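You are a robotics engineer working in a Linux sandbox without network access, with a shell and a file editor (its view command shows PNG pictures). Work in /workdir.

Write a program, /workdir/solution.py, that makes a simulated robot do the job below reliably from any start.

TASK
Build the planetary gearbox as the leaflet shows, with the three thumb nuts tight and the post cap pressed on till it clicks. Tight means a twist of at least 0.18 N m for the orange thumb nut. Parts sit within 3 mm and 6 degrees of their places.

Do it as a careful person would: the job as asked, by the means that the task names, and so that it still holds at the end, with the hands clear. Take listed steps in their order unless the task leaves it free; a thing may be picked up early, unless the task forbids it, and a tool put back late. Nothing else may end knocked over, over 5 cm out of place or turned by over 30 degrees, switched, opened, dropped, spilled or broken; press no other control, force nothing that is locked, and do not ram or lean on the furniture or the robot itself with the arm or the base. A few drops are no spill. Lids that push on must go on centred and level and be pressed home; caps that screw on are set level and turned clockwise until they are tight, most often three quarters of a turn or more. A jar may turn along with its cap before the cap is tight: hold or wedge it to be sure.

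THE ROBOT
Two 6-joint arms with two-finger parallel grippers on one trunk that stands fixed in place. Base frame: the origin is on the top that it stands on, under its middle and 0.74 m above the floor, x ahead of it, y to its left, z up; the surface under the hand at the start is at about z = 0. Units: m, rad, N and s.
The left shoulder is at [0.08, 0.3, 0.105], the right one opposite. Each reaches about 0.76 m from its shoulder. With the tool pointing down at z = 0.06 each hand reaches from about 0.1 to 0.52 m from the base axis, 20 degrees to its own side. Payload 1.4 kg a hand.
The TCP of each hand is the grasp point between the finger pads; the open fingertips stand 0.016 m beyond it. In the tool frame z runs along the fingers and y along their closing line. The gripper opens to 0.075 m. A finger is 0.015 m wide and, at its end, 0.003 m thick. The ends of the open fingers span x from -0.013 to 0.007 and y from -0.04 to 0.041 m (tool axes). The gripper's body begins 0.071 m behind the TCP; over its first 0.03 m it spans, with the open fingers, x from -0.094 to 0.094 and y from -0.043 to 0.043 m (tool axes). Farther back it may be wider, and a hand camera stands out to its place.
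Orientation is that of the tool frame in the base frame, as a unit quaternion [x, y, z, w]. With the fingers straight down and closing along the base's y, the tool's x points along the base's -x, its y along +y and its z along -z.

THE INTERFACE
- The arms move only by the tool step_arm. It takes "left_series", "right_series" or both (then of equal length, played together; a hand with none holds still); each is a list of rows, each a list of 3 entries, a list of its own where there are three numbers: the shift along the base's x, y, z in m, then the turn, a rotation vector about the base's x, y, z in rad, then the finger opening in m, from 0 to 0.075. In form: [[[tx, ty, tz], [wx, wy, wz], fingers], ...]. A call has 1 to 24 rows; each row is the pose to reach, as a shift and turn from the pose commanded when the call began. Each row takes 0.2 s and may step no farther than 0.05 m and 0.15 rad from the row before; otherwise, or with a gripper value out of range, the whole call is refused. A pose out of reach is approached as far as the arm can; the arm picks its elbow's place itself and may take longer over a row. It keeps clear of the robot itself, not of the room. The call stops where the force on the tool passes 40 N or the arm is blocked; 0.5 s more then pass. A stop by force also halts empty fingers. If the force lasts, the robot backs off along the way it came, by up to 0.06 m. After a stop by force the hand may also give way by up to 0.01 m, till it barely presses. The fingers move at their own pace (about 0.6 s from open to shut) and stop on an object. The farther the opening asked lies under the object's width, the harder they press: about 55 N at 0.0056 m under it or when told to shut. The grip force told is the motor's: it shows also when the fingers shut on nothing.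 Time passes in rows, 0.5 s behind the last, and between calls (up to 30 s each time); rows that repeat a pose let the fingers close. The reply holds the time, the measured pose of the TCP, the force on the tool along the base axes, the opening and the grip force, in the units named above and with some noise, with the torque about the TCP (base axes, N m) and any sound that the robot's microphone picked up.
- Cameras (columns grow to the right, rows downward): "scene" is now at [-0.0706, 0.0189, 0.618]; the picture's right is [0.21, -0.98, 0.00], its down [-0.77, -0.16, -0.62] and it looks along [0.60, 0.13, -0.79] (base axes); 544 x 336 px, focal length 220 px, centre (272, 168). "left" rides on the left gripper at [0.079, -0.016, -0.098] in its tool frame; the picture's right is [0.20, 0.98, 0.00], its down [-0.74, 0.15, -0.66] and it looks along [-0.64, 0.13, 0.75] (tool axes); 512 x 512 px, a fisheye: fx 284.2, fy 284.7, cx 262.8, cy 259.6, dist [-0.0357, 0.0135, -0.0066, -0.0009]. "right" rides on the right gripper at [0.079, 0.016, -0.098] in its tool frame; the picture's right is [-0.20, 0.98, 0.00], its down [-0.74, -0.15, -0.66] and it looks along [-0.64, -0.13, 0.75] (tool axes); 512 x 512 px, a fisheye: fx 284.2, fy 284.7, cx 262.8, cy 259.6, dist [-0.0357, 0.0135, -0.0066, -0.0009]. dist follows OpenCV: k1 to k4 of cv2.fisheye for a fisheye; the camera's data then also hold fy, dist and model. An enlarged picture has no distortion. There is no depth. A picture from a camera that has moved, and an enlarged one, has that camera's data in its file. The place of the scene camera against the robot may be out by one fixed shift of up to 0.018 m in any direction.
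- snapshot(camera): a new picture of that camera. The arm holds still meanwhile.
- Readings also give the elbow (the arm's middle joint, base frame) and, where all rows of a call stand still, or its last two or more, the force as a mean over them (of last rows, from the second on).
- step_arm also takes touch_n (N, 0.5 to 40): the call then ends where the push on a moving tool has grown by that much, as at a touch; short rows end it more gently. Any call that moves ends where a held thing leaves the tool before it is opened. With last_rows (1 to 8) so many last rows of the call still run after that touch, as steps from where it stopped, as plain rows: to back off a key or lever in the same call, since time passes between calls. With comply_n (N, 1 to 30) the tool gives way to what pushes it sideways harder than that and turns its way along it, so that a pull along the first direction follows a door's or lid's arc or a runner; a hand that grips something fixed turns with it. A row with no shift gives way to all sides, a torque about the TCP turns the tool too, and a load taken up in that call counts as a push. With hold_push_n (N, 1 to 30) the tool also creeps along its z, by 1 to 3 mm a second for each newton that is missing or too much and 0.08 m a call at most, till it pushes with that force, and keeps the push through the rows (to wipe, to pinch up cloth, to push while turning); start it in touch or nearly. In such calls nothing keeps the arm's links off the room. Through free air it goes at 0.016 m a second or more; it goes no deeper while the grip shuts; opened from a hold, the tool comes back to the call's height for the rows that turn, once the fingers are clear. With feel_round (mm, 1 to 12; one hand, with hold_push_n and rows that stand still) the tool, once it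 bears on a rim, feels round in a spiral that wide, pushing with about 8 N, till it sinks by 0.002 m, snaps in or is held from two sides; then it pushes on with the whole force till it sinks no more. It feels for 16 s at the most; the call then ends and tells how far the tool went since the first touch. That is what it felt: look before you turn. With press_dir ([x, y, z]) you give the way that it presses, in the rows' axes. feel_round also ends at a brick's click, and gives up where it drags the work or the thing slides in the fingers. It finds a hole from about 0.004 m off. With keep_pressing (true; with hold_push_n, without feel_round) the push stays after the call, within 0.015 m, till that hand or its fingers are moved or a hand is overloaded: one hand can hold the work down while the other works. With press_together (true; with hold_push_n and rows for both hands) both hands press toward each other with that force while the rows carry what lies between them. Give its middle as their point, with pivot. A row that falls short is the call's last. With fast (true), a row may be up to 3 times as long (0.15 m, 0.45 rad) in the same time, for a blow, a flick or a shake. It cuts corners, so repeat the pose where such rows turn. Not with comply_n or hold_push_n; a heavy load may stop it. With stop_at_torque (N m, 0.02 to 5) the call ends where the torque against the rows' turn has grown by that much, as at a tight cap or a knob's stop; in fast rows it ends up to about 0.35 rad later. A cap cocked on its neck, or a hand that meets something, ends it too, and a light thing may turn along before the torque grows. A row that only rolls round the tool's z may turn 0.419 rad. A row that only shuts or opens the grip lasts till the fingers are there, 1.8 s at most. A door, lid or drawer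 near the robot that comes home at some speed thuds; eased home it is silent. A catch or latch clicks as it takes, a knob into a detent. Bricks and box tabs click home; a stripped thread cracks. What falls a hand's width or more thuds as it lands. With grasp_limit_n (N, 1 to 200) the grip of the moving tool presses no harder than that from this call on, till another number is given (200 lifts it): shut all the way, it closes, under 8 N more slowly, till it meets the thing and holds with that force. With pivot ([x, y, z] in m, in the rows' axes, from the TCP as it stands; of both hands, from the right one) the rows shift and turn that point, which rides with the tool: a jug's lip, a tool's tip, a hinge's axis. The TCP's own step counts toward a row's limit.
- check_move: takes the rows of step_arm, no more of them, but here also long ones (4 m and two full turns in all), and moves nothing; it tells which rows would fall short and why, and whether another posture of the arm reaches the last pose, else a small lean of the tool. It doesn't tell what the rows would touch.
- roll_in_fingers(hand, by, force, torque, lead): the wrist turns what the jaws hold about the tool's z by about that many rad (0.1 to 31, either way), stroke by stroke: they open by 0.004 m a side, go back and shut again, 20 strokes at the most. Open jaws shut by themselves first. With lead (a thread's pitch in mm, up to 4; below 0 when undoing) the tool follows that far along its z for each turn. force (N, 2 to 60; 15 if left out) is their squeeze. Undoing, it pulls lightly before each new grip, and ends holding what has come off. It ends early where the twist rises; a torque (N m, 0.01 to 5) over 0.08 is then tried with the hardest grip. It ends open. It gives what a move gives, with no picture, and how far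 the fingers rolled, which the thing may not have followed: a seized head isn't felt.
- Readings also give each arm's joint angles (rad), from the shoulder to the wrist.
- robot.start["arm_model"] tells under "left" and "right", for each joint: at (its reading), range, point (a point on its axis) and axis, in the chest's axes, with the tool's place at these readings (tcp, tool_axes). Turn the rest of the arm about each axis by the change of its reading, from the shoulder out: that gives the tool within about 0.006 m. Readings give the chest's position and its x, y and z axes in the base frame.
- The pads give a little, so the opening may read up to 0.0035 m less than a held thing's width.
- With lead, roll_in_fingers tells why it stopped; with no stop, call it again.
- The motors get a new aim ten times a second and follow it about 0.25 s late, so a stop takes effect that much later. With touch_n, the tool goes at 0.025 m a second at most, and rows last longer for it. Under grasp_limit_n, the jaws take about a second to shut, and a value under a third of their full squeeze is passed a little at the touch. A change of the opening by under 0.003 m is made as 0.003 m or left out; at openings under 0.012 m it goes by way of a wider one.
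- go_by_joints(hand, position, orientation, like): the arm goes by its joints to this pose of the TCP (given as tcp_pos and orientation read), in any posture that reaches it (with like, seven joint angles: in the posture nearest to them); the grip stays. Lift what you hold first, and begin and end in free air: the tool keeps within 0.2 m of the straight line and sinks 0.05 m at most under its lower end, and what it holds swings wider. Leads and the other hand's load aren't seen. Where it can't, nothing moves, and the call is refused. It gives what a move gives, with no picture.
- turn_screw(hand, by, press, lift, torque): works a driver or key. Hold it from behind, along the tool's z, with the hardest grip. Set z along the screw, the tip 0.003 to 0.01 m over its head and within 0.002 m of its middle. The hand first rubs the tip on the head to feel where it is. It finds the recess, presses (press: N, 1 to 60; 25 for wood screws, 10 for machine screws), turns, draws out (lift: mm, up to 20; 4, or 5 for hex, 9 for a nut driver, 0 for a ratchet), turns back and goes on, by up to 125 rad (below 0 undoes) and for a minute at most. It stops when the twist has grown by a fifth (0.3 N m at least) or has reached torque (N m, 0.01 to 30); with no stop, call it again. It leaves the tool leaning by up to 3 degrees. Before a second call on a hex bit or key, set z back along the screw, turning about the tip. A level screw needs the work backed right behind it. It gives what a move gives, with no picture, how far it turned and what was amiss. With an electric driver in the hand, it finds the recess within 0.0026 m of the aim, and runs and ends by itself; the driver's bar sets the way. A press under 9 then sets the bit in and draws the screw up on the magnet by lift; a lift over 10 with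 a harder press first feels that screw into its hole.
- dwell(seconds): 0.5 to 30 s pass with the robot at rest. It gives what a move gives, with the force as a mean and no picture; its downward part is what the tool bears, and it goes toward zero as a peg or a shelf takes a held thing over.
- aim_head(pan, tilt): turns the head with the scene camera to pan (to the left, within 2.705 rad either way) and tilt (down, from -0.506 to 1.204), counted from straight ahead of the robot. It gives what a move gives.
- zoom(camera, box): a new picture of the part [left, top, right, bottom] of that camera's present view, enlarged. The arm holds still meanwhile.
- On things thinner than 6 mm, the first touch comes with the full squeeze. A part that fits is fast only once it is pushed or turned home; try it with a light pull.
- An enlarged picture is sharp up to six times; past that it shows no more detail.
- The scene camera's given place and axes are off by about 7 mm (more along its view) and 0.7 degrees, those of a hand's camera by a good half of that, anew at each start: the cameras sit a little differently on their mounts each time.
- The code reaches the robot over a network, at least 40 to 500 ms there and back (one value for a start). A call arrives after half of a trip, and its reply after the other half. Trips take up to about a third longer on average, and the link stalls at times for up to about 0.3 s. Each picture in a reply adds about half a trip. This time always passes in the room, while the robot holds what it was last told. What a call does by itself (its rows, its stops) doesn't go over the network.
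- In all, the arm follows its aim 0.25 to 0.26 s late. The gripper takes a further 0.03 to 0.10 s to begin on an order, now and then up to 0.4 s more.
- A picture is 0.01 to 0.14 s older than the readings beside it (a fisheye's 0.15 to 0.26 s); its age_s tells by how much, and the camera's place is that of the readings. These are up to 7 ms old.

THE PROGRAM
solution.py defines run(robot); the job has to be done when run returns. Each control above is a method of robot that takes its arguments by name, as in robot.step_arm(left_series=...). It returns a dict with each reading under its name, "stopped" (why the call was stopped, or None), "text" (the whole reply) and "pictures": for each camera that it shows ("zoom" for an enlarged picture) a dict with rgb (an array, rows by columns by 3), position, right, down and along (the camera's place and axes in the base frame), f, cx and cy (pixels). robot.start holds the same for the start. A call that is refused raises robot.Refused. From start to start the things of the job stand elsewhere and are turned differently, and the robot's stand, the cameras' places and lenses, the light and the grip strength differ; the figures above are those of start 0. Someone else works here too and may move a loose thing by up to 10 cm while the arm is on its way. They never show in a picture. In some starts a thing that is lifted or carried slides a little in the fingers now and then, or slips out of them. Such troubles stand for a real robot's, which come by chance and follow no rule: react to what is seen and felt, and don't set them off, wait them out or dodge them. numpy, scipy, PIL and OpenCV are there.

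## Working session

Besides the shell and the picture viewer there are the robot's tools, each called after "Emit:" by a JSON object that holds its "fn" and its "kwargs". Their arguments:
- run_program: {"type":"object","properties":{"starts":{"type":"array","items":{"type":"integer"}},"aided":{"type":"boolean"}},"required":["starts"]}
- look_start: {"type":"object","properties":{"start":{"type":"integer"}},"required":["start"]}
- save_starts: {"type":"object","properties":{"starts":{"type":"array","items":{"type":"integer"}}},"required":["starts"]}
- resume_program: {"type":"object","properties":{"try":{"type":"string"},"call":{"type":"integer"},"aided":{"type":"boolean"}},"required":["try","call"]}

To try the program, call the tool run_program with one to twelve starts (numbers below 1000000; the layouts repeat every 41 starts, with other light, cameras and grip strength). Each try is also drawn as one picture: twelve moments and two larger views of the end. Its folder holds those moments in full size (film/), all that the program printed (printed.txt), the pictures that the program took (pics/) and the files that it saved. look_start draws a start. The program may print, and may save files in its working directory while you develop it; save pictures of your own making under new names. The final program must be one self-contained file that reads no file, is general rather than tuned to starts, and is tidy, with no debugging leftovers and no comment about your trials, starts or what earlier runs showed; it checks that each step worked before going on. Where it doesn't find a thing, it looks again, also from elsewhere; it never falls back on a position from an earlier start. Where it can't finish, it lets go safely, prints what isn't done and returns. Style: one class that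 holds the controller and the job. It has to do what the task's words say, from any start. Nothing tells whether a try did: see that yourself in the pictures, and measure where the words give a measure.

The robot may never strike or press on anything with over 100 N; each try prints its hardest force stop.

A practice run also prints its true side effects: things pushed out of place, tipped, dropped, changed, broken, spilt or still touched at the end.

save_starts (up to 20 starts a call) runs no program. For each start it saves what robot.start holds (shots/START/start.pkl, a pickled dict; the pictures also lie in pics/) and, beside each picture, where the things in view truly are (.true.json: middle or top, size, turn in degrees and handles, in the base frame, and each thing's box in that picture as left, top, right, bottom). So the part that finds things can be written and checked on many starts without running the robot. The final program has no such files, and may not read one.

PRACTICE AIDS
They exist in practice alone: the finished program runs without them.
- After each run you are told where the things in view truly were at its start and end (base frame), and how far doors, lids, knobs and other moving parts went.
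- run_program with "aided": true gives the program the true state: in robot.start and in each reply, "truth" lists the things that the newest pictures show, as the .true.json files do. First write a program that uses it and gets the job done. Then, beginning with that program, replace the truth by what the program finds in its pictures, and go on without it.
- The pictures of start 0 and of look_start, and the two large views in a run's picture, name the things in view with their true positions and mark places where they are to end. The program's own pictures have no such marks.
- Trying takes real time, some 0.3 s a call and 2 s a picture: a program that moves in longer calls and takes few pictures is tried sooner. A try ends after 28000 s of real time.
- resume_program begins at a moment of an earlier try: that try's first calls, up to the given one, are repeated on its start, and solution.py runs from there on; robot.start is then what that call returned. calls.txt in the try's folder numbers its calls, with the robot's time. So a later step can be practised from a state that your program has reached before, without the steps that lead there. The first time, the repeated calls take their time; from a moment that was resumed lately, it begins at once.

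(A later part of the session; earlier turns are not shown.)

```bash
cd /workdir; cat src/h_find.py src/i_kinds.py src/p_class.py
```

```text
# ---------------------------------------------------------------- finding parts by their colours
# A colour is the logarithm of red over green, of blue over green and of green, against the mat's; with deviations.

COLOURS = {
    'mat': ((0, 0, -0.1), (0.03, 0.03, 0.35)),
    'wood': ((0.2, -0.24, -0.2), (0.035, 0.055, 0.4)),
    'plain': ((0.1, -0.085, -0.4), (0.035, 0.05, 0.5)),
    'blue': ((-0.28, 0.38, -1.0), (0.12, 0.12, 0.45)),
    'yellow': ((0.27, -0.9, -0.3), (0.07, 0.2, 0.4)),
    'green': ((-0.42, -0.44, -0.5), (0.16, 0.14, 0.45)),
    'orange': ((0.68, -0.65, -0.5), (0.13, 0.2, 0.35)),
    'red': ((0.8, -0.14, -1.1), (0.22, 0.1, 0.45)),
}
LABELS = {name: number for number, name in enumerate([*COLOURS, 'dark'])}


def surroundings(values, size):
    """The median round each cell of a map, over a square of that many cells."""
    coarse = np.uint8(np.clip(values[::2, ::2] * 50 + 128, 0, 255))
    return (cv2.resize(cv2.medianBlur(coarse, int(size / 4) * 2 + 1), values.shape[::-1]) - 127.5) / 50


def colour_labels(shades, cell):
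    """For each cell of a map, the number of its colour. Plain and dark are also judged against the surroundings."""
    red, green, blue = cv2.split(shades)
    labels = np.argmin([sum(((channel - middle) / spread) ** 2 / 2 + float(np.log(spread)) for channel, middle, spread
                            in zip((red - green, blue - green, green), *colour)) for colour in COLOURS.values()], 0)
    paler = red - blue < surroundings(red - blue, 0.07 / cell) - 0.07
    labels[paler & (labels == LABELS['wood'])] = LABELS['plain']
    shade = surroundings(green, 0.07 / cell) - green
    labels[(shade > 0.15) & (red - green > 0.025) & (labels == LABELS['mat'])] = LABELS['plain']
    labels[(shade > np.where(labels == LABELS['plain'], 0.45, 0.7)) & (labels <= LABELS['plain'])] = LABELS['dark']
    return labels


def floor_map(view, tint, centre, half, cell, blockers):
    """The colours of a view, cast onto the table round a centre. What is hidden or out of view is -1."""
    low, steps = np.asarray(centre[:2]) - half, np.arange(int(2 * half / cell)) * cell
    ground = np.stack(np.broadcast_arrays(low[0] + steps[:, None], low[1] + steps, 0.0), -1)
    local = apply(inverse(view.frame), ground)
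    pixels = project(view.picture, local)
    shown = (unit(local)[..., 2] > 0.55) & np.all((pixels >= 0) & (pixels < view.size), -1)
    coarse = ground[::4, ::4]
    free = np.uint8(unhidden(view, coarse.reshape(-1, 3), blockers).reshape(coarse.shape[:2]))
    shown &= cv2.erode(free, np.ones((2, 2)), anchor=(0, 0)).repeat(4, 0).repeat(4, 1)[:len(steps), :len(steps)] > 0
    labels = colour_labels(sample(log_colours(view.picture, 0.8), pixels) - tint.astype(np.float32), cell)
    return SimpleNamespace(low=low, cell=cell, eye=view.frame[:3, 3], labels=np.where(shown, labels, -1))


def shadow_match(floor, signs, kind, frame, reach):
    """Slide a part's outline, as cast onto the table, over the map. Returns how well it fits at best, and where."""
    points = apply(frame, kind.dots)
    cast = floor.eye[:2] + (points[:, :2] - floor.eye[:2]) * floor.eye[2] / (floor.eye[2] - points[:, 2:])
    cells = np.rint((cast - floor.low) / floor.cell).astype(int)
    band, slack = int(np.ceil(4 * MM / floor.cell)), int(reach / floor.cell)
    corner = cells.min(0) - band - 1
    shadow = np.zeros(cells.max(0) - corner + band + 2, np.uint8)
    shadow[tuple((cells - corner).T)] = 1
    shadow = cv2.morphologyEx(shadow, cv2.MORPH_CLOSE, np.ones((3, 3), np.uint8))
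    around = cv2.dilate(shadow, cv2.getStructuringElement(cv2.MORPH_ELLIPSE, (2 * band + 1,) * 2)) - shadow
    template = (0.6 * shadow / shadow.sum() - 0.4 * around / around.sum()).astype(np.float32)
    shift = np.float32([[1, 0, slack - corner[1]], [0, 1, slack - corner[0]]])
    window = cv2.warpAffine(signs, shift, (shadow.shape[1] + 2 * slack, shadow.shape[0] + 2 * slack))
    scores = cv2.matchTemplate(window, template, cv2.TM_CCORR)
    best = np.array(np.unravel_index(np.argmax(scores), scores.shape))
    return scores.max(), pose(np.r_[(best - slack) * floor.cell * (1 - kind.height / 2 / floor.eye[2]), 0]) @ frame


def sightings(floor, kind, rest):
    """Scores and poses of what looks like this kind of part, resting in this way, on a map; the best first."""
    own = np.isin(floor.labels, [LABELS[name] for name in kind.colours])
    signs = np.where(floor.labels < 0, 0, 2 * own - 1).astype(np.float32)
    key = np.uint8(own if kind.colours[0] == 'plain' else floor.labels == LABELS[kind.colours[0]])
    key = cv2.morphologyEx(cv2.morphologyEx(key, cv2.MORPH_CLOSE, np.ones((2, 2))), cv2.MORPH_OPEN,
                           np.ones((int(np.ceil(kind.thinnest / floor.cell)),) * 2))
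    _, _, stats, centres = cv2.connectedComponentsWithStats(key)
    areas, found = stats[1:, 4] * floor.cell ** 2 / kind.area, []
    period = FULL if on_its_side(rest) else kind.outline_period
    for centre in centres[1:][(areas > 0.15) & (areas < 8)]:
        spot = floor.low + centre[::-1] * floor.cell
        spot += (floor.eye[:2] - spot) * kind.height / 3 / floor.eye[2]
        score, frame = max((shadow_match(floor, signs, kind, upright(*spot, 0, yaw) @ rest, 0.01 + 0.5 * kind.radius)
                            for yaw in np.arange(0, period or 0.1, 0.2)), key=lambda match: match[0])
        if score > 0.25:
            found.append(max((shadow_match(floor, signs, kind, nudged(frame, yaw * np.eye(6)[5]), 0.008)
                              for yaw in (np.linspace(-0.15, 0.15, 7) if period else [0.0])), key=lambda match: match[0]))
    return sorted(found, key=lambda match: -match[0])


# ---------------------------------------------------------------- the kinds of parts and the leaflet's steps

AROUND, BOTH_WAYS = np.arange(24) * FULL / 24, (0, np.pi)
GEARS, DRIVERS = ('planet', 'sun'), ('sun', 'crank')
SHOULDER = 0.0117  # The crank may tip over the sun's shoulder until the cap holds it down.
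TILTS, RIGHTING_TILTS = (0.15, 0.0, 0.3, 0.45, 0.6, 0.78, -0.15, -0.3), (0.78, 0.62, 0.4, 0.15, -0.15, -0.4, -0.56)
# How a fallen part can lie: its tilt and the bearing of the side that is down, in degrees.
FALLEN = {'bearing': [(90, 0)], 'carrier': [(100.5, 90)], 'planet': [(90, 15), (118.4, 15), (180, 0)],
          'sun': [(100, 0), (98.4, 30), (98.4, 60)], 'nut': [(39.3, 0), (90, 0), (180, 0)],
          'crank': [(90, 76.8), (90, 283.2), (150, 172), (150, 188)], 'cap': [(90, 0), (180, 0)]}
# Where a fallen part is taken: a point and the width there, in mm.
WAISTS = {'bearing': ((0, 0, 4.5), 30), 'carrier': ((0, -28, 5), 16), 'planet': ((0, 0, 8.5), 33.3),
          'sun': ((0, 0, 30), 23), 'nut': ((0, 0, 10.7), 25.5), 'crank': ((35, 0, 25), 15), 'cap': ((0, 0, 8), 20)}
# Name, place on the base, height of the seat and height at which the part meets its pin; in mm.
STEPS = [('bearing', (0, 0), 10, POST_TOP), ('carrier', (0, 0), 19, POST_TOP), ('ring', (0, 0), 10, STUD_TOP),
         *[('planet', pin, 26.5, 19 + PIN_TOP) for pin in PINS], ('sun', (0, 0), 26.5, POST_TOP),
         ('cover', (0, 0), 58, STUD_TOP), *[('nut', stud, 66, STUD_TOP) for stud in STUDS],
         ('crank', (0, 0), 67.5, 76.5), ('cap', (0, 0), 79, POST_TOP)]


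def grip_places():
    """For each kind: the spot between the pads, the hand's heading, the width, the fingertips' height and a cost."""
    def round_grips(width, floor):
        return [((0, 0), yaw, width, floor, 0) for yaw in AROUND]

    def across_arms(radius, phase, cost):
        return [(polar(radius, arm), arm + way, 16, 1.3, cost) for arm in THIRDS + phase for way in BOTH_WAYS]

    return {
        'base': [], 'bearing': round_grips(30, 1.5), 'planet': round_grips(18, 15.5), 'sun': round_grips(23, 29),
        'nut': round_grips(25.5, 5.5), 'cap': round_grips(20, 3), 'cover': across_arms(32, 0, 0),
        'carrier': [(polar(-12, arm), arm + np.pi / 2 + way, 52, 1.3, 0) for arm in THIRDS for way in BOTH_WAYS]
        + across_arms(20, np.pi, 0.8),
        'ring': [(stud, at + way + yaw + np.pi / 2, 16.9, 31.5, 0.8 * abs(yaw)) for stud, at in zip(STUDS, THIRDS)
                 for way in BOTH_WAYS for yaw in np.linspace(-0.75, 0.75, 7)],
        'crank': [((0, 0), yaw + way, 31, 1.5, 0.3 * abs(yaw)) for yaw in np.linspace(-0.6, 0.6, 7) for way in BOTH_WAYS]}


def make_grip(spot, yaw, width, floor, cost, tilt):
    """A grip, with the tool's pose in the part's frame."""
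    rotation, pinch = hand_pose((0, 0, 0), yaw, tilt)[:3, :3], np.array([0.5 + 5 * tilt, 0, 12])
    height = floor + 3.5 * np.cos(tilt) + ((7 if tilt > 0 else -4.5) - pinch[0]) * np.sin(tilt)
    return SimpleNamespace(tool=pose((np.r_[spot, height] - rotation @ pinch) * MM, rotation), width=width * MM,
                           cost=cost + 1.5 * abs(tilt - TILTS[0]) + 2 * max(-tilt, 0))


def righting_grips(kind, frame):
    """Grips on a fallen part whose closing line is level and square to the part's axis."""
    waist, width = WAISTS[kind.name]
    *spot, height = apply(frame, np.multiply(waist, MM)) / MM
    yaws = np.arctan2(frame[1, 2], frame[0, 2]) + (np.array(BOTH_WAYS) if on_its_side(frame) else AROUND)
    grips = [make_grip(spot, yaw, width, max(height - 7, 1.5), 0, tilt) for yaw in yaws for tilt in RIGHTING_TILTS]
    for grip in grips:
        grip.tool = inverse(frame) @ grip.tool
        grip.cost = 3 * abs(np.arctan2(-grip.tool[2, 0], -grip.tool[2, 2]) - 0.11)
    return grips


def lowest(model, frame):
    return apply(frame, model.points)[:, 2].min()


def fallen_pose(model, tilt, bearing):
    """The pose of a part that lies like this, with its middle over the origin."""
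    frame = pose(rotation=turn((0, np.radians(tilt), 0)) @ turn((0, 0, -np.radians(bearing))))
    return pose(-np.r_[apply(frame, model.skin.mean(0))[:2], lowest(model, frame)]) @ frame


def make_kinds():
    """What is known of each kind of part. Its outline repeats after one turn, and its details after another."""
    plain, third = ['plain', 'dark'], FULL / 3
    looks = {'base': (plain, 20, FULL / 4, FULL), 'bearing': (['red', *plain], 1, 0, 0),
             'carrier': (['yellow', 'plain'], 3, third, third), 'ring': (['blue'], 3, third, third),
             'planet': (plain, 7, 0, FULL / 12), 'sun': (['red'], 8, 0, FULL / 4), 'cover': (plain, 4, third, third),
             'nut': (['orange'], 4, 0, 0), 'crank': (['green'], 3, FULL, FULL), 'cap': (['dark'], 7, 0, 0)}
    trials = {name: [upright(0, 0, 0, yaw) for yaw in np.linspace(-0.08, 0.08, 9)] for name in ('carrier', 'ring', 'cover', 'crank')}
    trials['base'] = [upright(0, 9 * MM, 0, yaw + less) @ upright(0, -9 * MM)
                      for yaw in AROUND[::6] for less in np.linspace(-0.06, 0.06, 7)]
    for name, count in (('planet', 6), ('sun', 18), ('nut', 5)):
        trials[name] = [upright(0, 0, 0, np.radians(5 * step)) for step in range(count)]
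    leans = [upright(SHOULDER, 0) @ pose(rotation=turn((0, lean, 0))) @ upright(-SHOULDER, 0) for lean in (0, 0.1, 0.2, 0.3)]
    kinds, places = {}, grip_places()
    for name, shape in part_shapes().items():
        colours, thinnest, outline_period, period = looks[name]
        model = make_model(*shape)
        kinds[name] = SimpleNamespace(
            name=name, model=model, colours=colours, thinnest=thinnest * MM, outline_period=outline_period,
            period=period, trials=trials.get(name, [np.eye(4)]), dots=thinned(model.skin, 1.4 * MM),
            area=model.voxels.any(0).sum() * model.cell ** 2, height=model.points[:, 2].max(),
            radius=np.linalg.norm(model.points[:, :2], axis=1).max(), pressed=name in ('bearing', 'cap'),
            standoff=THREAD * (name == 'nut'), wide=name in ('ring', 'cover'), leans=leans if name == 'crank' else leans[:1],
            grips=[make_grip(*place, tilt) for place in places[name] for tilt in TILTS], middle=model.skin.mean(0),
            rests=[np.eye(4)], falls=[fallen_pose(model, *way) for way in FALLEN.get(name, ())])
    return kinds


def copies(kind, frame):
    """The poses in which a part looks just as it does in this one."""
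    yaws = np.arange(0, FULL - 0.01, kind.period) if kind.period else AROUND
    return [frame @ upright(0, 0, 0, yaw) for yaw in yaws]


def copy_like(kind, frame, other):
    """The copy of a pose that is turned most like another pose."""
    yaw = yaw_of(inverse(frame) @ other)
    return frame @ upright(0, 0, 0, yaw - wrapped(yaw, kind.period) if kind.period else yaw)


def raised(frame, height):
    return pose(height * UP) @ frame


def apart(frame, other):
    return np.linalg.norm(frame[:3, 3] - other[:3, 3])


PICK_SLACK, REGRIP_SLACK, RELEASE_SLACK = 0.012, 0.007, 0.005
PICK_LIFT, CLEAR_HEIGHT, RELAY_STRAIN = 0.06, 0.108, 2.0
STROKE_SLACK, NUT_SEAT, NUT_LIFT, THREAD, PITCH = 0.014, 0.066, 0.025, 0.006, 0.001
SEAT_TWIST, TIGHT_TWIST, LIGHT_PUSH, FIRM_PUSH, GUARD_ZONE = 0.2, 0.28, 9, 33, 0.05


class Setback(Exception):
    """A move or a step did not go as planned."""


class Failure(Exception):
    """The job cannot go on."""


class GearboxBuilder:
    """Measures the arms and the parts, then puts the gearbox together in the leaflet's order."""

    def __init__(self, robot):
        self.robot = robot
        self.arms = {}
        for side in ('left', 'right'):
            nominal = arm_geometry(robot.start, side)
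            angles = backward(nominal, read_pose(robot.start, side))
            self.arms[side] = SimpleNamespace(
                side=side, nominal=nominal, shape=corrected(nominal, np.zeros(len(ERROR_DOUBT))), angles=angles,
                aim=angles.copy(), goal=None, ways=np.zeros(6), opening=OPEN, width=OPEN, held=None, tint=None,
                blank=robot.start['pictures'][side])
            self.arms[side].parked_balls = np.concatenate(arm_balls(self.arms[side].shape, PARKED))
        self.gripper, self.kinds = make_gripper(), make_kinds()
        self.plate = make_model([prism(boxed(-40, 40, -105, 105), 0, 12)], cell=2.0, spacing=5)
        self.flange = make_model([rod(60, 0, 30)], cell=2.0, spacing=5)
        self.other_kit = make_model([prism(boxed(-340, 0, -200, -80), 0, 36), prism(boxed(-340, 0, -400, -200), 0, 100)],
                                    cell=2.0, spacing=20)
        self.random = np.random.default_rng(1)
        self.mat = self.base = self.grid_shift = self.lost_at = self.threaded = None
        self.loose, self.mounted, self.spoilt = [], [], []
        self.clicks = 0

    # ------------------------------------------------------------ moving an arm

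    def ask(self, name, **arguments):
        try:
            reply = getattr(self.robot, name)(**arguments)
        except self.robot.Refused as refusal:
            raise Setback('%s was refused: %s' % (name, refusal))
        self.clicks += bool(re.search('heard:.*(click|snap)', reply['text']))
        for side, arm in self.arms.items():
            if side + '_tcp_pos' in reply:
                angles = backward(arm.nominal, read_pose(reply, side))
                arm.angles = arm.angles if angles is None else angles
                arm.width = reply[side + '_width']
        return reply

    def tool(self, arm):
        return true_tool(arm.shape, arm.angles)

    def posture(self, arm, tool):
        angles = angles_for(arm.shape, tool, 0.0)
        if angles is None:
            raise Setback('a pose is out of reach')
        return angles

    def series(self, arm, aims, opening):
        begin = forward(arm.nominal, arm.aim)
        steps = [difference(forward(arm.nominal, aim), begin).tolist() for aim in aims]
        return {arm.side + '_series': [[step[:3], step[3:], float(opening)] for step in steps]}

    def command(self, arm, aims, **options):
        """Play a series of commanded joint angles. Returns the last reply."""
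        for first in range(0, len(aims), 24):
            reply = self.ask('step_arm', **self.series(arm, aims[first:first + 24], arm.opening), **options)
            arm.aim = aims[first:first + 24][-1]
            halted = reply['stopped'] or ('as far as the arm can' in reply['text'] and 'a pose was out of reach')
            if halted:
                arm.aim, arm.goal = arm.angles.copy(), self.tool(arm)
            if arm.held is not None and (arm.width < 0.004 or 'left the tool' in str(halted)):
                name, self.lost_at, arm.held = arm.held.kind.name, apply(self.tool(arm), arm.held.in_hand[:3, 3]), None
                raise Setback('the %s slipped out of the fingers' % name)
            if halted and 'the torque grew' in halted:
                break
            if halted:
                raise Setback('%s arm: %s' % (arm.side, halted))
        return reply

    def follow(self, arm, path, **options):
        """Run the joints through a series of readings, leading each by its friction."""
        lead, anchor, aims = arm.aim - arm.angles, arm.angles, []
        for angles, onward in zip(path, [*path[1:], path[-1]]):
            way = np.sign(onward - anchor) * (np.abs(onward - anchor) > 0.0004)
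            lead = np.where(way == 0, lead, way * np.clip(way * lead, JOINT_PLAY, 1.5 * JOINT_PLAY))
            anchor = np.where(way == 0, anchor, onward)
            aims.append(angles + lead)
        arm.goal, arm.ways = true_tool(arm.shape, path[-1]), np.sign(lead)
        return self.command(arm, aims, **options)

    def paced(self, arm, posture_at, pace=1.0):
        """Readings along a path, a function of 0 to 1, spaced as rows that start and end gently."""
        shares = np.linspace(0, 1, 41)
        tools = [forward(arm.nominal, posture_at(share)) for share in shares]
        steps = np.array([difference(*pair) for pair in zip(tools[1:], tools)])
        lengths = np.maximum(np.linalg.norm(steps[:, :3], axis=1) / 0.04, np.linalg.norm(steps[:, 3:], axis=1) / 0.115)
        covered = np.r_[0, np.cumsum(lengths / pace + 1e-6)]
        count = int(np.ceil(covered[-1])) + 2
        speeds = np.minimum(np.minimum(np.arange(count) + 1, count - np.arange(count)), 3.0)
        marks = np.r_[0, np.cumsum(speeds)] / speeds.sum() * covered[-1]
        return [posture_at(share) for share in np.interp(marks, covered, shares)]

    def swing(self, arm, *corners):
        """Move the joints evenly from posture to posture, in free air."""
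        self.follow(arm, self.paced(arm, along_path([arm.angles, *corners])))
        self.allow_for_sag(arm)

    def allow_for_sag(self, arm):
        """In free air, a lag beyond friction is the arm's sag; later commands carry it along."""
        arm.aim = arm.angles + np.clip(arm.aim - arm.angles, -2.2 * JOINT_PLAY, 2.2 * JOINT_PLAY)

    def glide(self, arm, goal, pace=0.25, **options):
        """Move the tool along a straight line."""
        begin = self.tool(arm)
        step = difference(goal, begin)
        return self.follow(arm, self.paced(arm, lambda share: self.posture(arm, nudged(begin, share * step)), pace), **options)

    def creep(self, arm, goal, level=0.0, down=None):
        """One short step that also makes up for a share of the last step's level and vertical miss at the held part."""
        point = np.zeros(3) if arm.held is None else arm.held.in_hand[:3, 3]
        wide = arm.held is not None and arm.held.kind.wide
        joints, ways = [0, 1, 2, 5][:3 + wide], arm.ways.copy()
        miss = difference(arm.goal @ pose(point), self.tool(arm) @ pose(point))
        miss *= (level, level, level if down is None else down, 0, 0, level)
        miss = np.clip(miss, -MOST_MISS, MOST_MISS)
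        step = self.posture(arm, goal) - self.posture(arm, arm.goal)
        step[joints] += np.linalg.solve(jacobian(arm.shape, arm.angles, point)[np.ix_(joints, joints)], miss[joints])
        ways[joints] = np.where(np.abs(step) > 0.0006, np.sign(step), ways)[joints]
        begin = arm.aim + (ways - arm.ways) * 0.4 * JOINT_PLAY
        arm.goal, arm.ways = goal, ways
        count = max(2, int(np.abs(step).max() / 0.012) + 1)
        return self.command(arm, begin + np.outer(np.arange(1, count + 1) / count, step))

    def relax(self, arm):
        """Take all push and twist off the hand."""
        arm.goal = self.tool(arm)
        self.command(arm, [arm.angles])

    def set_fingers(self, arm, opening):
        if opening != arm.opening:
            arm.opening = opening
            self.command(arm, [arm.aim])

    def view(self, arm, centre=None, half=0.05):
        """A picture of a hand's camera; with a centre, enlarged to show that much on each side of it."""
        if centre is None:
            picture = self.ask('snapshot', camera=arm.side)['pictures'][arm.side]
        else:
            local = apply(inverse(self.tool(arm) @ arm.shape.camera), centre)
            picture = self.ask('zoom', camera=arm.side, box=zoom_box(arm.blank, local, half))['pictures']['zoom']
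        arm.angles = backward(arm.nominal, camera_pose(picture) @ inverse(arm.nominal.camera))
        return make_view(picture, self.tool(arm) @ arm.shape.camera)

    def rest(self):
        """Wait until the pictures show the arm standing still."""
        self.ask('dwell', seconds=0.5)
```

```bash
cd /workdir; cat src/q_travel.py src/r_look.py src/s_plan.py
```

```text
    # ------------------------------------------------------------ keeping clear

    def other_arm(self, arm):
        return self.arms['left' if arm.side == 'right' else 'right']

    def ready_arms(self):
        return [arm for arm in self.arms.values() if arm.tint is not None]

    def bodies(self, without=None):
        """Models and poses of the known things on the table."""
        parts = self.loose + ([] if self.base is None else [self.base, *self.mounted, self.threaded])
        return [(part.kind.model, part.pose) for part in parts if part is not None and part is not without]

    def gaps(self, arm, angles, load=np.zeros((0, 4))):
        """About how far an arm in a posture is from the leaflet and the wall, and from the robot's own body."""
        upper, fore, hand = arm_balls(arm.shape, angles)
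        hand = np.r_[hand, load]
        moving = np.r_[upper[-3:], fore, hand]
        x, y, z, radius = moving.T
        leaflet = (self.mat.far - x) * 0.94 + z * 0.34 - 0.7 * radius
        wall = self.mat.left + 0.105 - y - radius
        pole = np.hypot(x, y) - radius - np.interp(z, (0.03, 0.12), (0.06, 0.02))
        own = min(pole.min(), ball_gap(hand, upper), ball_gap(moving, self.other_arm(arm).parked_balls))
        return min(leaflet.min(), wall.min()), own

    def barred(self, arm, postures, opening):
        """Which of a series of postures the robot would not go to, while the other arm parks."""
        other = self.other_arm(arm)
        parking = other.aim + np.outer(np.minimum(np.arange(1, len(postures) + 1) / 4, 1), PARKED - other.aim)
        reply = self.ask('check_move', **self.series(arm, postures, opening), **self.series(other, parking, OPEN))
        rows = re.findall(r'\d+', reply.get(arm.side + ' hand would fall short', '').split('(')[0])
        return np.isin(np.arange(len(postures)) + 1, np.array(rows, int))

    def travel(self, arm, goal):
        """Go to a posture by a way that keeps clear of everything."""
        if goal is not PARKED:
            self.park(self.other_arm(arm))
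        points, load = hand_points(self.gripper, arm.width)[::3], np.zeros((0, 3))
        if arm.held is not None:
            load = thinned(apply(arm.held.in_hand, arm.held.kind.model.skin), 6 * MM)
            points, load = np.r_[points, load], thinned(load, 25 * MM)
        land = relief(self.bodies() + self.fixtures(), (0.25, 0.15), 0.7, 4 * MM)

        def gaps(angles):
            tool = true_tool(arm.shape, angles)
            lowered = apply(tool, points) - 0.012 * UP
            balls = np.c_[apply(tool, load), np.full(len(load), 0.01)]
            return np.array([room_in(land, lowered), lowered[:, 2].min() + 0.01, *self.gaps(arm, angles, balls)])

        needed = np.minimum(np.minimum(gaps(arm.angles), gaps(goal)) - 0.002, 0.02)
        best = (-0.02, None)
        for way in self.ways(arm, goal):
            postures = list(map(along_path([arm.angles, *way, goal]), np.linspace(0.02, 0.98, 40)))
            least = np.min([gaps(angles) for angles in postures], 0)
            margin = np.min(least - needed)
            if margin > best[0] and not (least[3] < GUARD_ZONE and self.barred(arm, postures[1::2], arm.opening).any()):
                best = (margin, way)
            if best[0] >= 0:
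                break
        if best[1] is None:
            raise Setback('there is no free way for the %s arm' % arm.side)
        self.swing(arm, *best[1], goal)

    def parked(self, arm):
        return np.abs(arm.angles - PARKED).max() < 0.1

    def park(self, arm):
        if not self.parked(arm):
            self.travel(arm, PARKED)

    def ways(self, arm, goal):
        """Lists of postures to go through, the shorter detours first."""
        yield []
        ends = [arm.angles, goal]
        wrists = [wrist_place(arm.shape, angles) for angles in ends]
        for height, nearest, farthest in ((0.3, 0, 1), (0.33, 0.2, 0.33), (0.38, 0.2, 0.26), (0.42, 0.12, 0.16)):
            lifted = [with_wrist_at(arm.shape, angles, np.clip(out, nearest, farthest), np.clip(z, height, 0.42))
                      for angles, (out, z) in zip(ends, wrists)]
            if all(angles is not None for angles in lifted):
                yield from (lifted[:1], lifted[1:], [(lifted[0] + lifted[1]) / 2], lifted)

    def fixtures(self):
        """The plates under the arms and the pole, and the room that the other kit takes, as bodies."""
        plates = [(self.plate, upright(*arm.shape.foot[:2])) for arm in self.arms.values()]
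        return plates + [(self.flange, np.eye(4)), (self.other_kit, upright(self.mat.far, self.mat.right))]

    # ------------------------------------------------------------ measuring the mat and the arms

    def find_mat(self):
        """Fold the arms away, turn the head to the mat and take its edges, on the safe side."""
        for arm in self.arms.values():
            out, height = wrist_place(arm.shape, arm.angles)
            lifted = with_wrist_at(arm.shape, arm.angles, out - 0.08, height + 0.04)
            self.swing(arm, *([] if lifted is None else [lifted]), np.r_[arm.angles[0], -0.6, 1.6, 1.2, 0, 0], PARKED)
        for pan, tilt in ((0.4, 1.05), (0.1, 0.95), (0.7, 1.0)):
            self.ask('aim_head', pan=pan, tilt=tilt)
            picture = self.ask('snapshot', camera='scene')['pictures']['scene']
            tint = mat_tint(picture, camera_pose(picture))
            self.mat = None if tint is None else mat_edges([make_view(picture, camera_pose(picture))], tint)
            if self.mat is not None:
                self.mat.far, self.mat.left = self.mat.far - 0.03, self.mat.left - 0.02
                return
        raise Setback('the cutting mat is not to be seen')

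    def lookouts(self, arm, spots, farthest, count=1500):
        """Free postures high over the table, and for each which of the spots its camera shows well."""
        postures, shown = [], []
        for _ in range(count):
            heading, out = self.random.uniform(-1.9, 1.9), self.random.uniform(0.19, 0.47)
            position = np.r_[arm.shape.foot[:2] + polar(out, heading), self.random.uniform(0.155, 0.2)]
            tool = hand_pose(position, heading + self.random.uniform(-1.8, 1.8), self.random.uniform(-0.1, 0.5))
            tool = nudged(tool, np.r_[0, 0, 0, self.random.normal(0, 0.1, 3)])
            angles = angles_for(arm.shape, tool, 0.08)
            if angles is None or position[1] < self.mat.right - 0.03:
                continue
            seen = in_clear_view(apply(inverse(tool @ arm.shape.camera), spots), farthest)
            if seen.any() and min(self.gaps(arm, angles)) > 0.03:
                postures.append(angles)
                shown.append(seen)
        return np.reshape(postures, (-1, 6)), np.reshape(shown, (-1, len(spots)))

    def measuring_postures(self, arm, count):
        """A tour of unlike postures from which the hand's camera sees the mat well."""
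        mat = self.mat
        postures, shown = self.lookouts(arm, table_spots(mat.near + 0.03, mat.far, mat.right + 0.03, mat.left), 0.4, 2000)
        postures, chosen = postures[shown.sum(1) >= 20], [USUAL_ANGLES]
        for _ in range(min(count, len(postures))):
            novelty = np.linalg.norm((postures[:, None] - chosen) * (1.5, 1, 1, 1, 1.5, 0.6), axis=2).min(1)
            chosen.append(postures[np.argmax(novelty)])
        tour, chosen = [arm.angles], chosen[1:]
        while chosen:
            tour.append(chosen.pop(np.argmin(np.linalg.norm((np.array(chosen) - tour[-1]) * JOINT_WEIGHT, axis=1))))
        return tour[1:]

    def calibrate(self, arm):
        """Learn from pictures of the grid how an arm and its camera truly stand."""
        span, errors, taken = (self.mat.right + 0.03, self.mat.left + 0.07), np.zeros(len(ERROR_DOUBT)), []
        for _ in range(3):
            for angles in self.measuring_postures(arm, 12):
                with suppress(Setback):
                    self.travel(arm, angles)
                    self.rest()
                    taken.append(SimpleNamespace(picture=self.view(arm).picture, angles=arm.angles, seen=None))
            for askew in (True, False):
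                for shot in taken:
                    if shot.seen is None:
                        shape = corrected(arm.nominal, errors)
                        shot.seen = camera_by_grid(shot.picture, true_tool(shape, shot.angles) @ shape.camera, span, askew)
                pairs = [(shot.angles, shot.seen) for shot in taken if shot.seen is not None]
                if pairs:
                    errors, miss = fit_errors(arm.nominal, pairs, errors)
            if len(pairs) >= 9 and miss < 1.2:
                break
        else:
            raise Setback('the %s arm could not be measured against the mat' % arm.side)
        if self.grid_shift is None:
            self.grid_shift = errors[12:14].copy()
        errors[12:14] = wrapped(errors[12:14] - self.grid_shift, GRID_PITCH * GRID_BOLD)
        arm.shape = corrected(arm.nominal, errors)
        views = [make_view(shot.picture, true_tool(arm.shape, shot.angles) @ arm.shape.camera) for shot in taken]
        arm.tint = np.median([tint for tint in (mat_tint(view.picture, view.frame) for view in views) if tint is not None], 0)
        if arm.side == 'left':
            self.mat = mat_edges(views, arm.tint) or self.mat

    # ------------------------------------------------------------ finding the parts

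    def fingers(self, arm):
        """The fingers as bodies that block the camera's view."""
        return [(model, self.tool(arm) @ pose((0, side * arm.width / 2, 0)))
                for model, side in zip(self.gripper.blockers, (1, -1))]

    def blockers(self, arm, without=None):
        """All that is known to block a hand camera's view."""
        held = [] if arm.held in (None, without) else [(arm.held.kind.model, self.tool(arm) @ arm.held.in_hand)]
        return self.fingers(arm) + held + self.bodies(without)

    def examine(self, arm, kind, guess, part=None):
        """Look closely where a part is thought to be. Returns its pose, or None if it is not there."""
        middle = apply(guess, kind.middle)
        view = self.view(arm, middle, max(0.05, kind.radius + 0.02))
        others = self.blockers(arm, part)
        floor = floor_map(view, arm.tint, middle, kind.radius + 0.07, 1.2 * MM, others)
        trials = []
        for rest in kind.rests:
            found = [frame for score, frame in sightings(floor, kind, rest)
                     if score > 0.3 and np.linalg.norm(apply(frame, kind.middle) - middle) < 0.03]
            if found and tilt_of(rest) < 0.1:
                trials.append(([found[0] @ trial for trial in kind.trials], 0.35))
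            elif found:
                trials += [([found[0] @ inverse(rest) @ upright(0, 0, 0, way + yaw) @ rest for yaw in np.linspace(-0.5, 0.5, 11)],
                            0.42) for way in (AROUND[::4] if on_its_side(rest) else [0])]
        if part is not None:
            trials.append(([guess @ trial for trial in kind.trials] if tilt_of(guess) < 0.1 else [guess], 0.42))
        best = (None, 0.0)
        for frames, needed in trials:
            score, frame = slide(view, kind.model, frames, others, 0.009)
            frame, confirmed = fit_pose([view], kind.model, frame, (0.01, 0.01, 0, 0, 0, 0.2), others, (7, 4, 3, 2, 2))
            self.note('examine', kind.name, view, frame, confirmed, others, score, needed)
            expected = part is not None and frame[:3, 2] @ guess[:3, 2] > 0.9
            merit = len(visible_edges(view, kind.model, frame, others)[0]) * (confirmed - 0.3 + 0.06 * expected)
            if confirmed > needed and merit > best[1]:
                best = (frame, merit)
            if confirmed > 0.55 and len(kind.rests) == 1:
                break
        return best[0]

    def lacking(self, kind):
        """How many parts of a kind are not accounted for."""
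        known = [self.base, *self.mounted, self.threaded, *self.loose, *[arm.held for arm in self.arms.values()]]
        return max(1, [step[0] for step in STEPS].count(kind.name)) - sum(part is not None and part.kind is kind for part in known)

    def look_round(self, arm, centre, half):
        """Note the parts round a spot that are not known to stand there."""
        floor = floor_map(self.view(arm), arm.tint, centre, half, 1.5 * MM, self.blockers(arm) + self.fixtures())
        kinds = [kind for kind in self.kinds.values() if self.lacking(kind) > 0 or any(part.kind is kind for part in self.loose)]
        guesses = [(score, guess, kind) for kind in kinds for rest in kind.rests for score, guess in sightings(floor, kind, rest)
                   if score > (0.35 if self.lacking(kind) > 0 else 0.55) and -0.12 < guess[0, 3] < self.mat.far + 0.05
                   and guess[1, 3] < self.mat.left + 0.1]
        examined = []
        for _, guess, kind in sorted(guesses, key=lambda entry: -entry[0] - 3 * entry[2].radius):
            middle = apply(guess, kind.middle) * (1, 1, 0)
            if room_in(relief(self.bodies(), middle, 0.02, 2 * MM), middle[None]) < 0.006 or any(
                    other is kind and np.linalg.norm(spot - middle) < 0.015 for other, spot in examined):
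                continue
            examined.append((kind, middle))
            frame = self.examine(arm, kind, guess)
            if frame is None:
                continue
            part = SimpleNamespace(kind=kind, pose=frame, seat=None, in_hand=None)
            if kind.name == 'base':
                self.base = part
                self.move_base(frame)
                continue
            if self.lacking(kind) <= 0:
                for other in [other for other in self.loose if other.kind is kind and apart(other.pose, frame) < 0.13]:
                    self.confirm(arm, other)
            self.loose.append(part)

    def confirm(self, arm, part):
        """Measure a loose part anew, and forget it if it is gone. Tells whether it is there."""
        frame = self.examine(arm, part.kind, part.pose, part)
        if frame is None:
            self.forget(part)
        else:
            part.pose = copy_like(part.kind, frame, part.pose)
        return frame is not None

    def forget(self, part):
        self.loose, self.lost_at = [other for other in self.loose if other is not part], part.pose[:3, 3]

    def move_base(self, frame):
        self.base.pose = frame
        for part in self.mounted + [self.threaded] * (self.threaded is not None):
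            part.pose = frame @ part.seat

    def search(self, done, near=None):
        """Look over the table from ever new places, first round a spot if one is given, until done() holds."""
        mat = self.mat
        spots = table_spots(-0.05, mat.far + 0.04, mat.right - 0.07, mat.left + 0.09)
        worth = np.where(spots[:, 0] > 0.08, 1.0, 0.3)
        if near is not None:
            worth = worth * (1 + 30 * np.exp(-np.sum((spots - near)[:, :2] ** 2, 1) / 0.1 ** 2))
        for side, farthest in (('left', 0.38), ('left', 0.42), ('right', 0.38), ('left', 0.32)):
            arm, unseen = self.arms[side], worth.copy()
            if done() or (side == 'right' and mat.right > -0.1):
                continue
            self.prepare(arm)
            postures, shown = self.lookouts(arm, spots, farthest)
            while not done() and len(postures) and (shown @ unseen).max() > 0.5:
                best = np.argmax(shown @ unseen)
                unseen[shown[best]] = 0
                with suppress(Setback):
                    self.travel(arm, postures[best])
                    self.rest()
                    self.look_round(arm, spots[shown[best]].mean(0), 0.27)
        return done()

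    def prepare(self, arm):
        """Measure an arm before it is first used."""
        if arm.tint is None:
            self.calibrate(arm)

    # ------------------------------------------------------------ choosing grips

    def strain(self, arm, tool, opening, land, lift, least, guarded=True):
        """How awkward it is to bring the opened hand straight down by lift to a pose; infinite if it cannot be done."""
        postures = [angles_for(arm.shape, raised(tool, height), 0.05) for height in (0, lift)]
        if postures[0] is None or postures[1] is None:
            return np.inf
        points = apply(tool, hand_points(self.gripper, opening))
        room = room_in(land, points)
        if room < least or np.min(points[:, 2] - 0.1 * np.linalg.norm(points - tool[:3, 3], axis=1)) < -3.5 * MM:
            return np.inf
        outer, own = np.min([self.gaps(arm, angles) for angles in postures], 0)
        if outer < 0.004 or own < (-0.025 if guarded else GUARD_ZONE):
            return np.inf
        joints = min(joint_room(arm.shape, angles) for angles in postures)
        tried = sum(np.linalg.norm(difference(tool, other) * (40, 40, 40, 3, 3, 3)) < 1 for other in self.spoilt)
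        shortfalls = np.clip([1 - room / (least + 3 * MM), 1 - outer / 0.035, 0.5 - own / 0.07, 1 - joints / 0.2], 0, 1)
        strain = 2.5 * np.sum(shortfalls ** 2) + 0.15 * abs(postures[0][5]) + 0.4 * abs(postures[0][4]) + 2 * tried
        return strain + (self.guard_strain(arm, tool, postures[1], opening) if own < GUARD_ZONE else 0)

    def guard_strain(self, arm, tool, above, opening):
        """Ask whether the robot lets the hand come down to a pose near its body, and with how much play."""
        shifts = [np.r_[polar(play, way), -play / 2, 0, 0, 0] for play in (3 * MM, 7 * MM) for way in AROUND[::4]]
        around = [angles_for(arm.shape, nudged(tool, shift), 0.0) for shift in shifts]
        outside = with_wrist_at(arm.shape, above, max(0.26, wrist_place(arm.shape, above)[0]), 0.33)
        if outside is None or any(angles is None for angles in around):
            return np.inf
        barred = self.barred(arm, [*np.linspace(arm.aim, outside, 6)[1:], above, *around], opening)
        return np.inf if barred[5:12].any() else 1.5 * barred[12:].any()

    def pick_strains(self, arm, part, frame, wanted=None):
        """The strain of each grip on a part that stands in this pose."""
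        land = relief(self.bodies(part) + self.fixtures() + [(part.kind.model, frame)], frame[:3, 3], 0.2, MM)
        return np.array([np.inf if wanted is not None and not wanted[number] else
                         self.strain(arm, frame @ grip.tool, grip.width + PICK_SLACK, land, PICK_LIFT, 2.5 * MM) + grip.cost
                         for number, grip in enumerate(part.kind.grips)])

    def seat_strains(self, arm, kind, seats):
        """The strain of each grip (rows) at some copies of a seat (columns)."""
        land, known = relief(self.bodies(self.threaded), seats[0][:3, 3], 0.2, MM), {}
        strains = np.zeros((len(kind.grips), len(seats)))
        for column, frame in enumerate(seats):
            for row, grip in enumerate(kind.grips):
                tool = frame @ grip.tool
                key = tuple(np.rint(tool[:3].ravel() * 2000).astype(int))
                if key not in known:
                    known[key] = self.strain(arm, tool, grip.width + RELEASE_SLACK, land, CLEAR_HEIGHT - frame[2, 3], MM)
                strains[row, column] = known[key]
        return strains

    def plan_move(self, part, seat):
        """An arm, a grip and a goal for a part: its seat, or a free spot from where it can be taken to its seat."""
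        kind, options = part.kind, []
        picks = {side: self.pick_strains(arm, part, part.pose) for side, arm in self.arms.items()}
        seats = {side: self.seat_strains(arm, kind, copies(kind, seat)) for side, arm in self.arms.items()}
        hurdle = {side: 1.5 * (arm.tint is None) + 0.3 * (side == 'right') for side, arm in self.arms.items()}
        for side, arm in self.arms.items():
            strains = picks[side][:, None] + seats[side]
            row, column = np.unravel_index(np.argmin(strains), strains.shape)
            options.append((strains[row, column] + hurdle[side], arm, kind.grips[row], copies(kind, seat)[column]))
        if min(option[0] for option in options) > RELAY_STRAIN + 1.5:
            for frame in self.free_spots(part):
                onward = min((self.pick_strains(arm, part, frame, seats[side].min(1) < np.inf) + seats[side].min(1)).min()
                             + hurdle[side] for side, arm in self.arms.items())
                for side, arm in self.arms.items() if onward < np.inf else ():
                    strains = picks[side] + self.pick_strains(arm, part, frame, picks[side] < np.inf)
                    options.append((0.6 * strains.min() + hurdle[side] + onward + RELAY_STRAIN, arm,
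                                    kind.grips[np.argmin(strains)], frame))
        strain, arm, grip, goal = min(options, key=lambda option: option[0])
        self.note('plan', kind.name, arm.side, strain, goal)
        if strain == np.inf:
            raise Setback('no hand can take the %s to its place' % kind.name)
        return arm, grip, goal

    def plan_righting(self, part):
        """The arm and the grip with which a fallen part can be turned farthest toward upright."""
        land = relief(self.bodies() + self.fixtures(), part.pose[:3, 3], 0.2, MM)
        grips = [grip for grip in righting_grips(part.kind, part.pose)
                 if not filled(part.kind.model, apply(grip.tool, hand_points(self.gripper, grip.width + 2 * MM))).any()]
        options = [(self.strain(arm, part.pose @ grip.tool, grip.width + PICK_SLACK, land, PICK_LIFT, 2 * MM) + grip.cost
                    + 1.5 * (arm.tint is None), arm, grip) for arm in self.arms.values() for grip in grips]
        strain, arm, grip = min(options, key=lambda option: option[0])
        self.note('plan righting', part.kind.name, arm.side, strain, part.pose, part.pose @ grip.tool)
        if strain == np.inf:
            raise Setback('no hand can take the fallen %s' % part.kind.name)
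        return arm, grip

    def resting_place(self, arm):
        """A free pose on the mat, as near upright as the hand can bring it, in which to let go of the held part."""
        part, land = arm.held, relief(self.bodies() + self.fixtures(), (0.3, 0.15), 0.6, 3 * MM)
        spots = [spot @ upright(0, 0, 0, yaw) for spot in self.free_spots(part, 24) for yaw in AROUND[::3]]
        axis = part.in_hand[1, :3] * np.copysign(1, -part.in_hand[0, 2])
        for lean in np.arange(0, 3, 0.07):
            leaning = pose(rotation=turn(lean * axis))
            leaning = raised(leaning, -lowest(part.kind.model, leaning))
            if tilt_of(leaning @ inverse(part.in_hand)) < 2.25:
                continue
            frames = [spot @ leaning for spot in spots]
            strains = [self.strain(arm, frame @ inverse(part.in_hand), arm.width + 0.009, land, PICK_LIFT, 5 * MM, False)
                       + lean * abs(frame[:2, 2] @ unit((frame[:3, 3] - arm.shape.foot)[:2])) for frame in frames]
            if min(strains, default=np.inf) < 2.5:
                self.note('resting place', part.kind.name, lean, min(strains), frames[np.argmin(strains)])
                return frames[np.argmin(strains)]
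        raise Setback('there is no place to put the %s down' % part.kind.name)

    def free_spots(self, part, count=16):
        """Some poses on the mat in which a part stands clear of all else."""
        mat, land = self.mat, relief(self.bodies(part) + self.fixtures(), (0.3, 0.15), 0.6, 3 * MM)
        frames = [upright(self.random.uniform(max(mat.near - 0.03, 0.15), mat.far - 0.06),
                          self.random.uniform(mat.right + 0.04, mat.left - 0.06), 0, self.random.uniform(0, FULL))
                  for _ in range(600)]
        rooms = [min(room_in(land, apply(frame, part.kind.dots[::9]) * (1, 1, 0)), 0.03) for frame in frames]
        merits = [room - 0.04 * abs(apart(frame, self.base.pose) - 0.16) - 0.03 * apart(frame, part.pose)
                  for room, frame in zip(rooms, frames)]
        return [frames[number] for number in np.argsort(merits)[::-1][:4 * count:4] if rooms[number] > 0.008]
```

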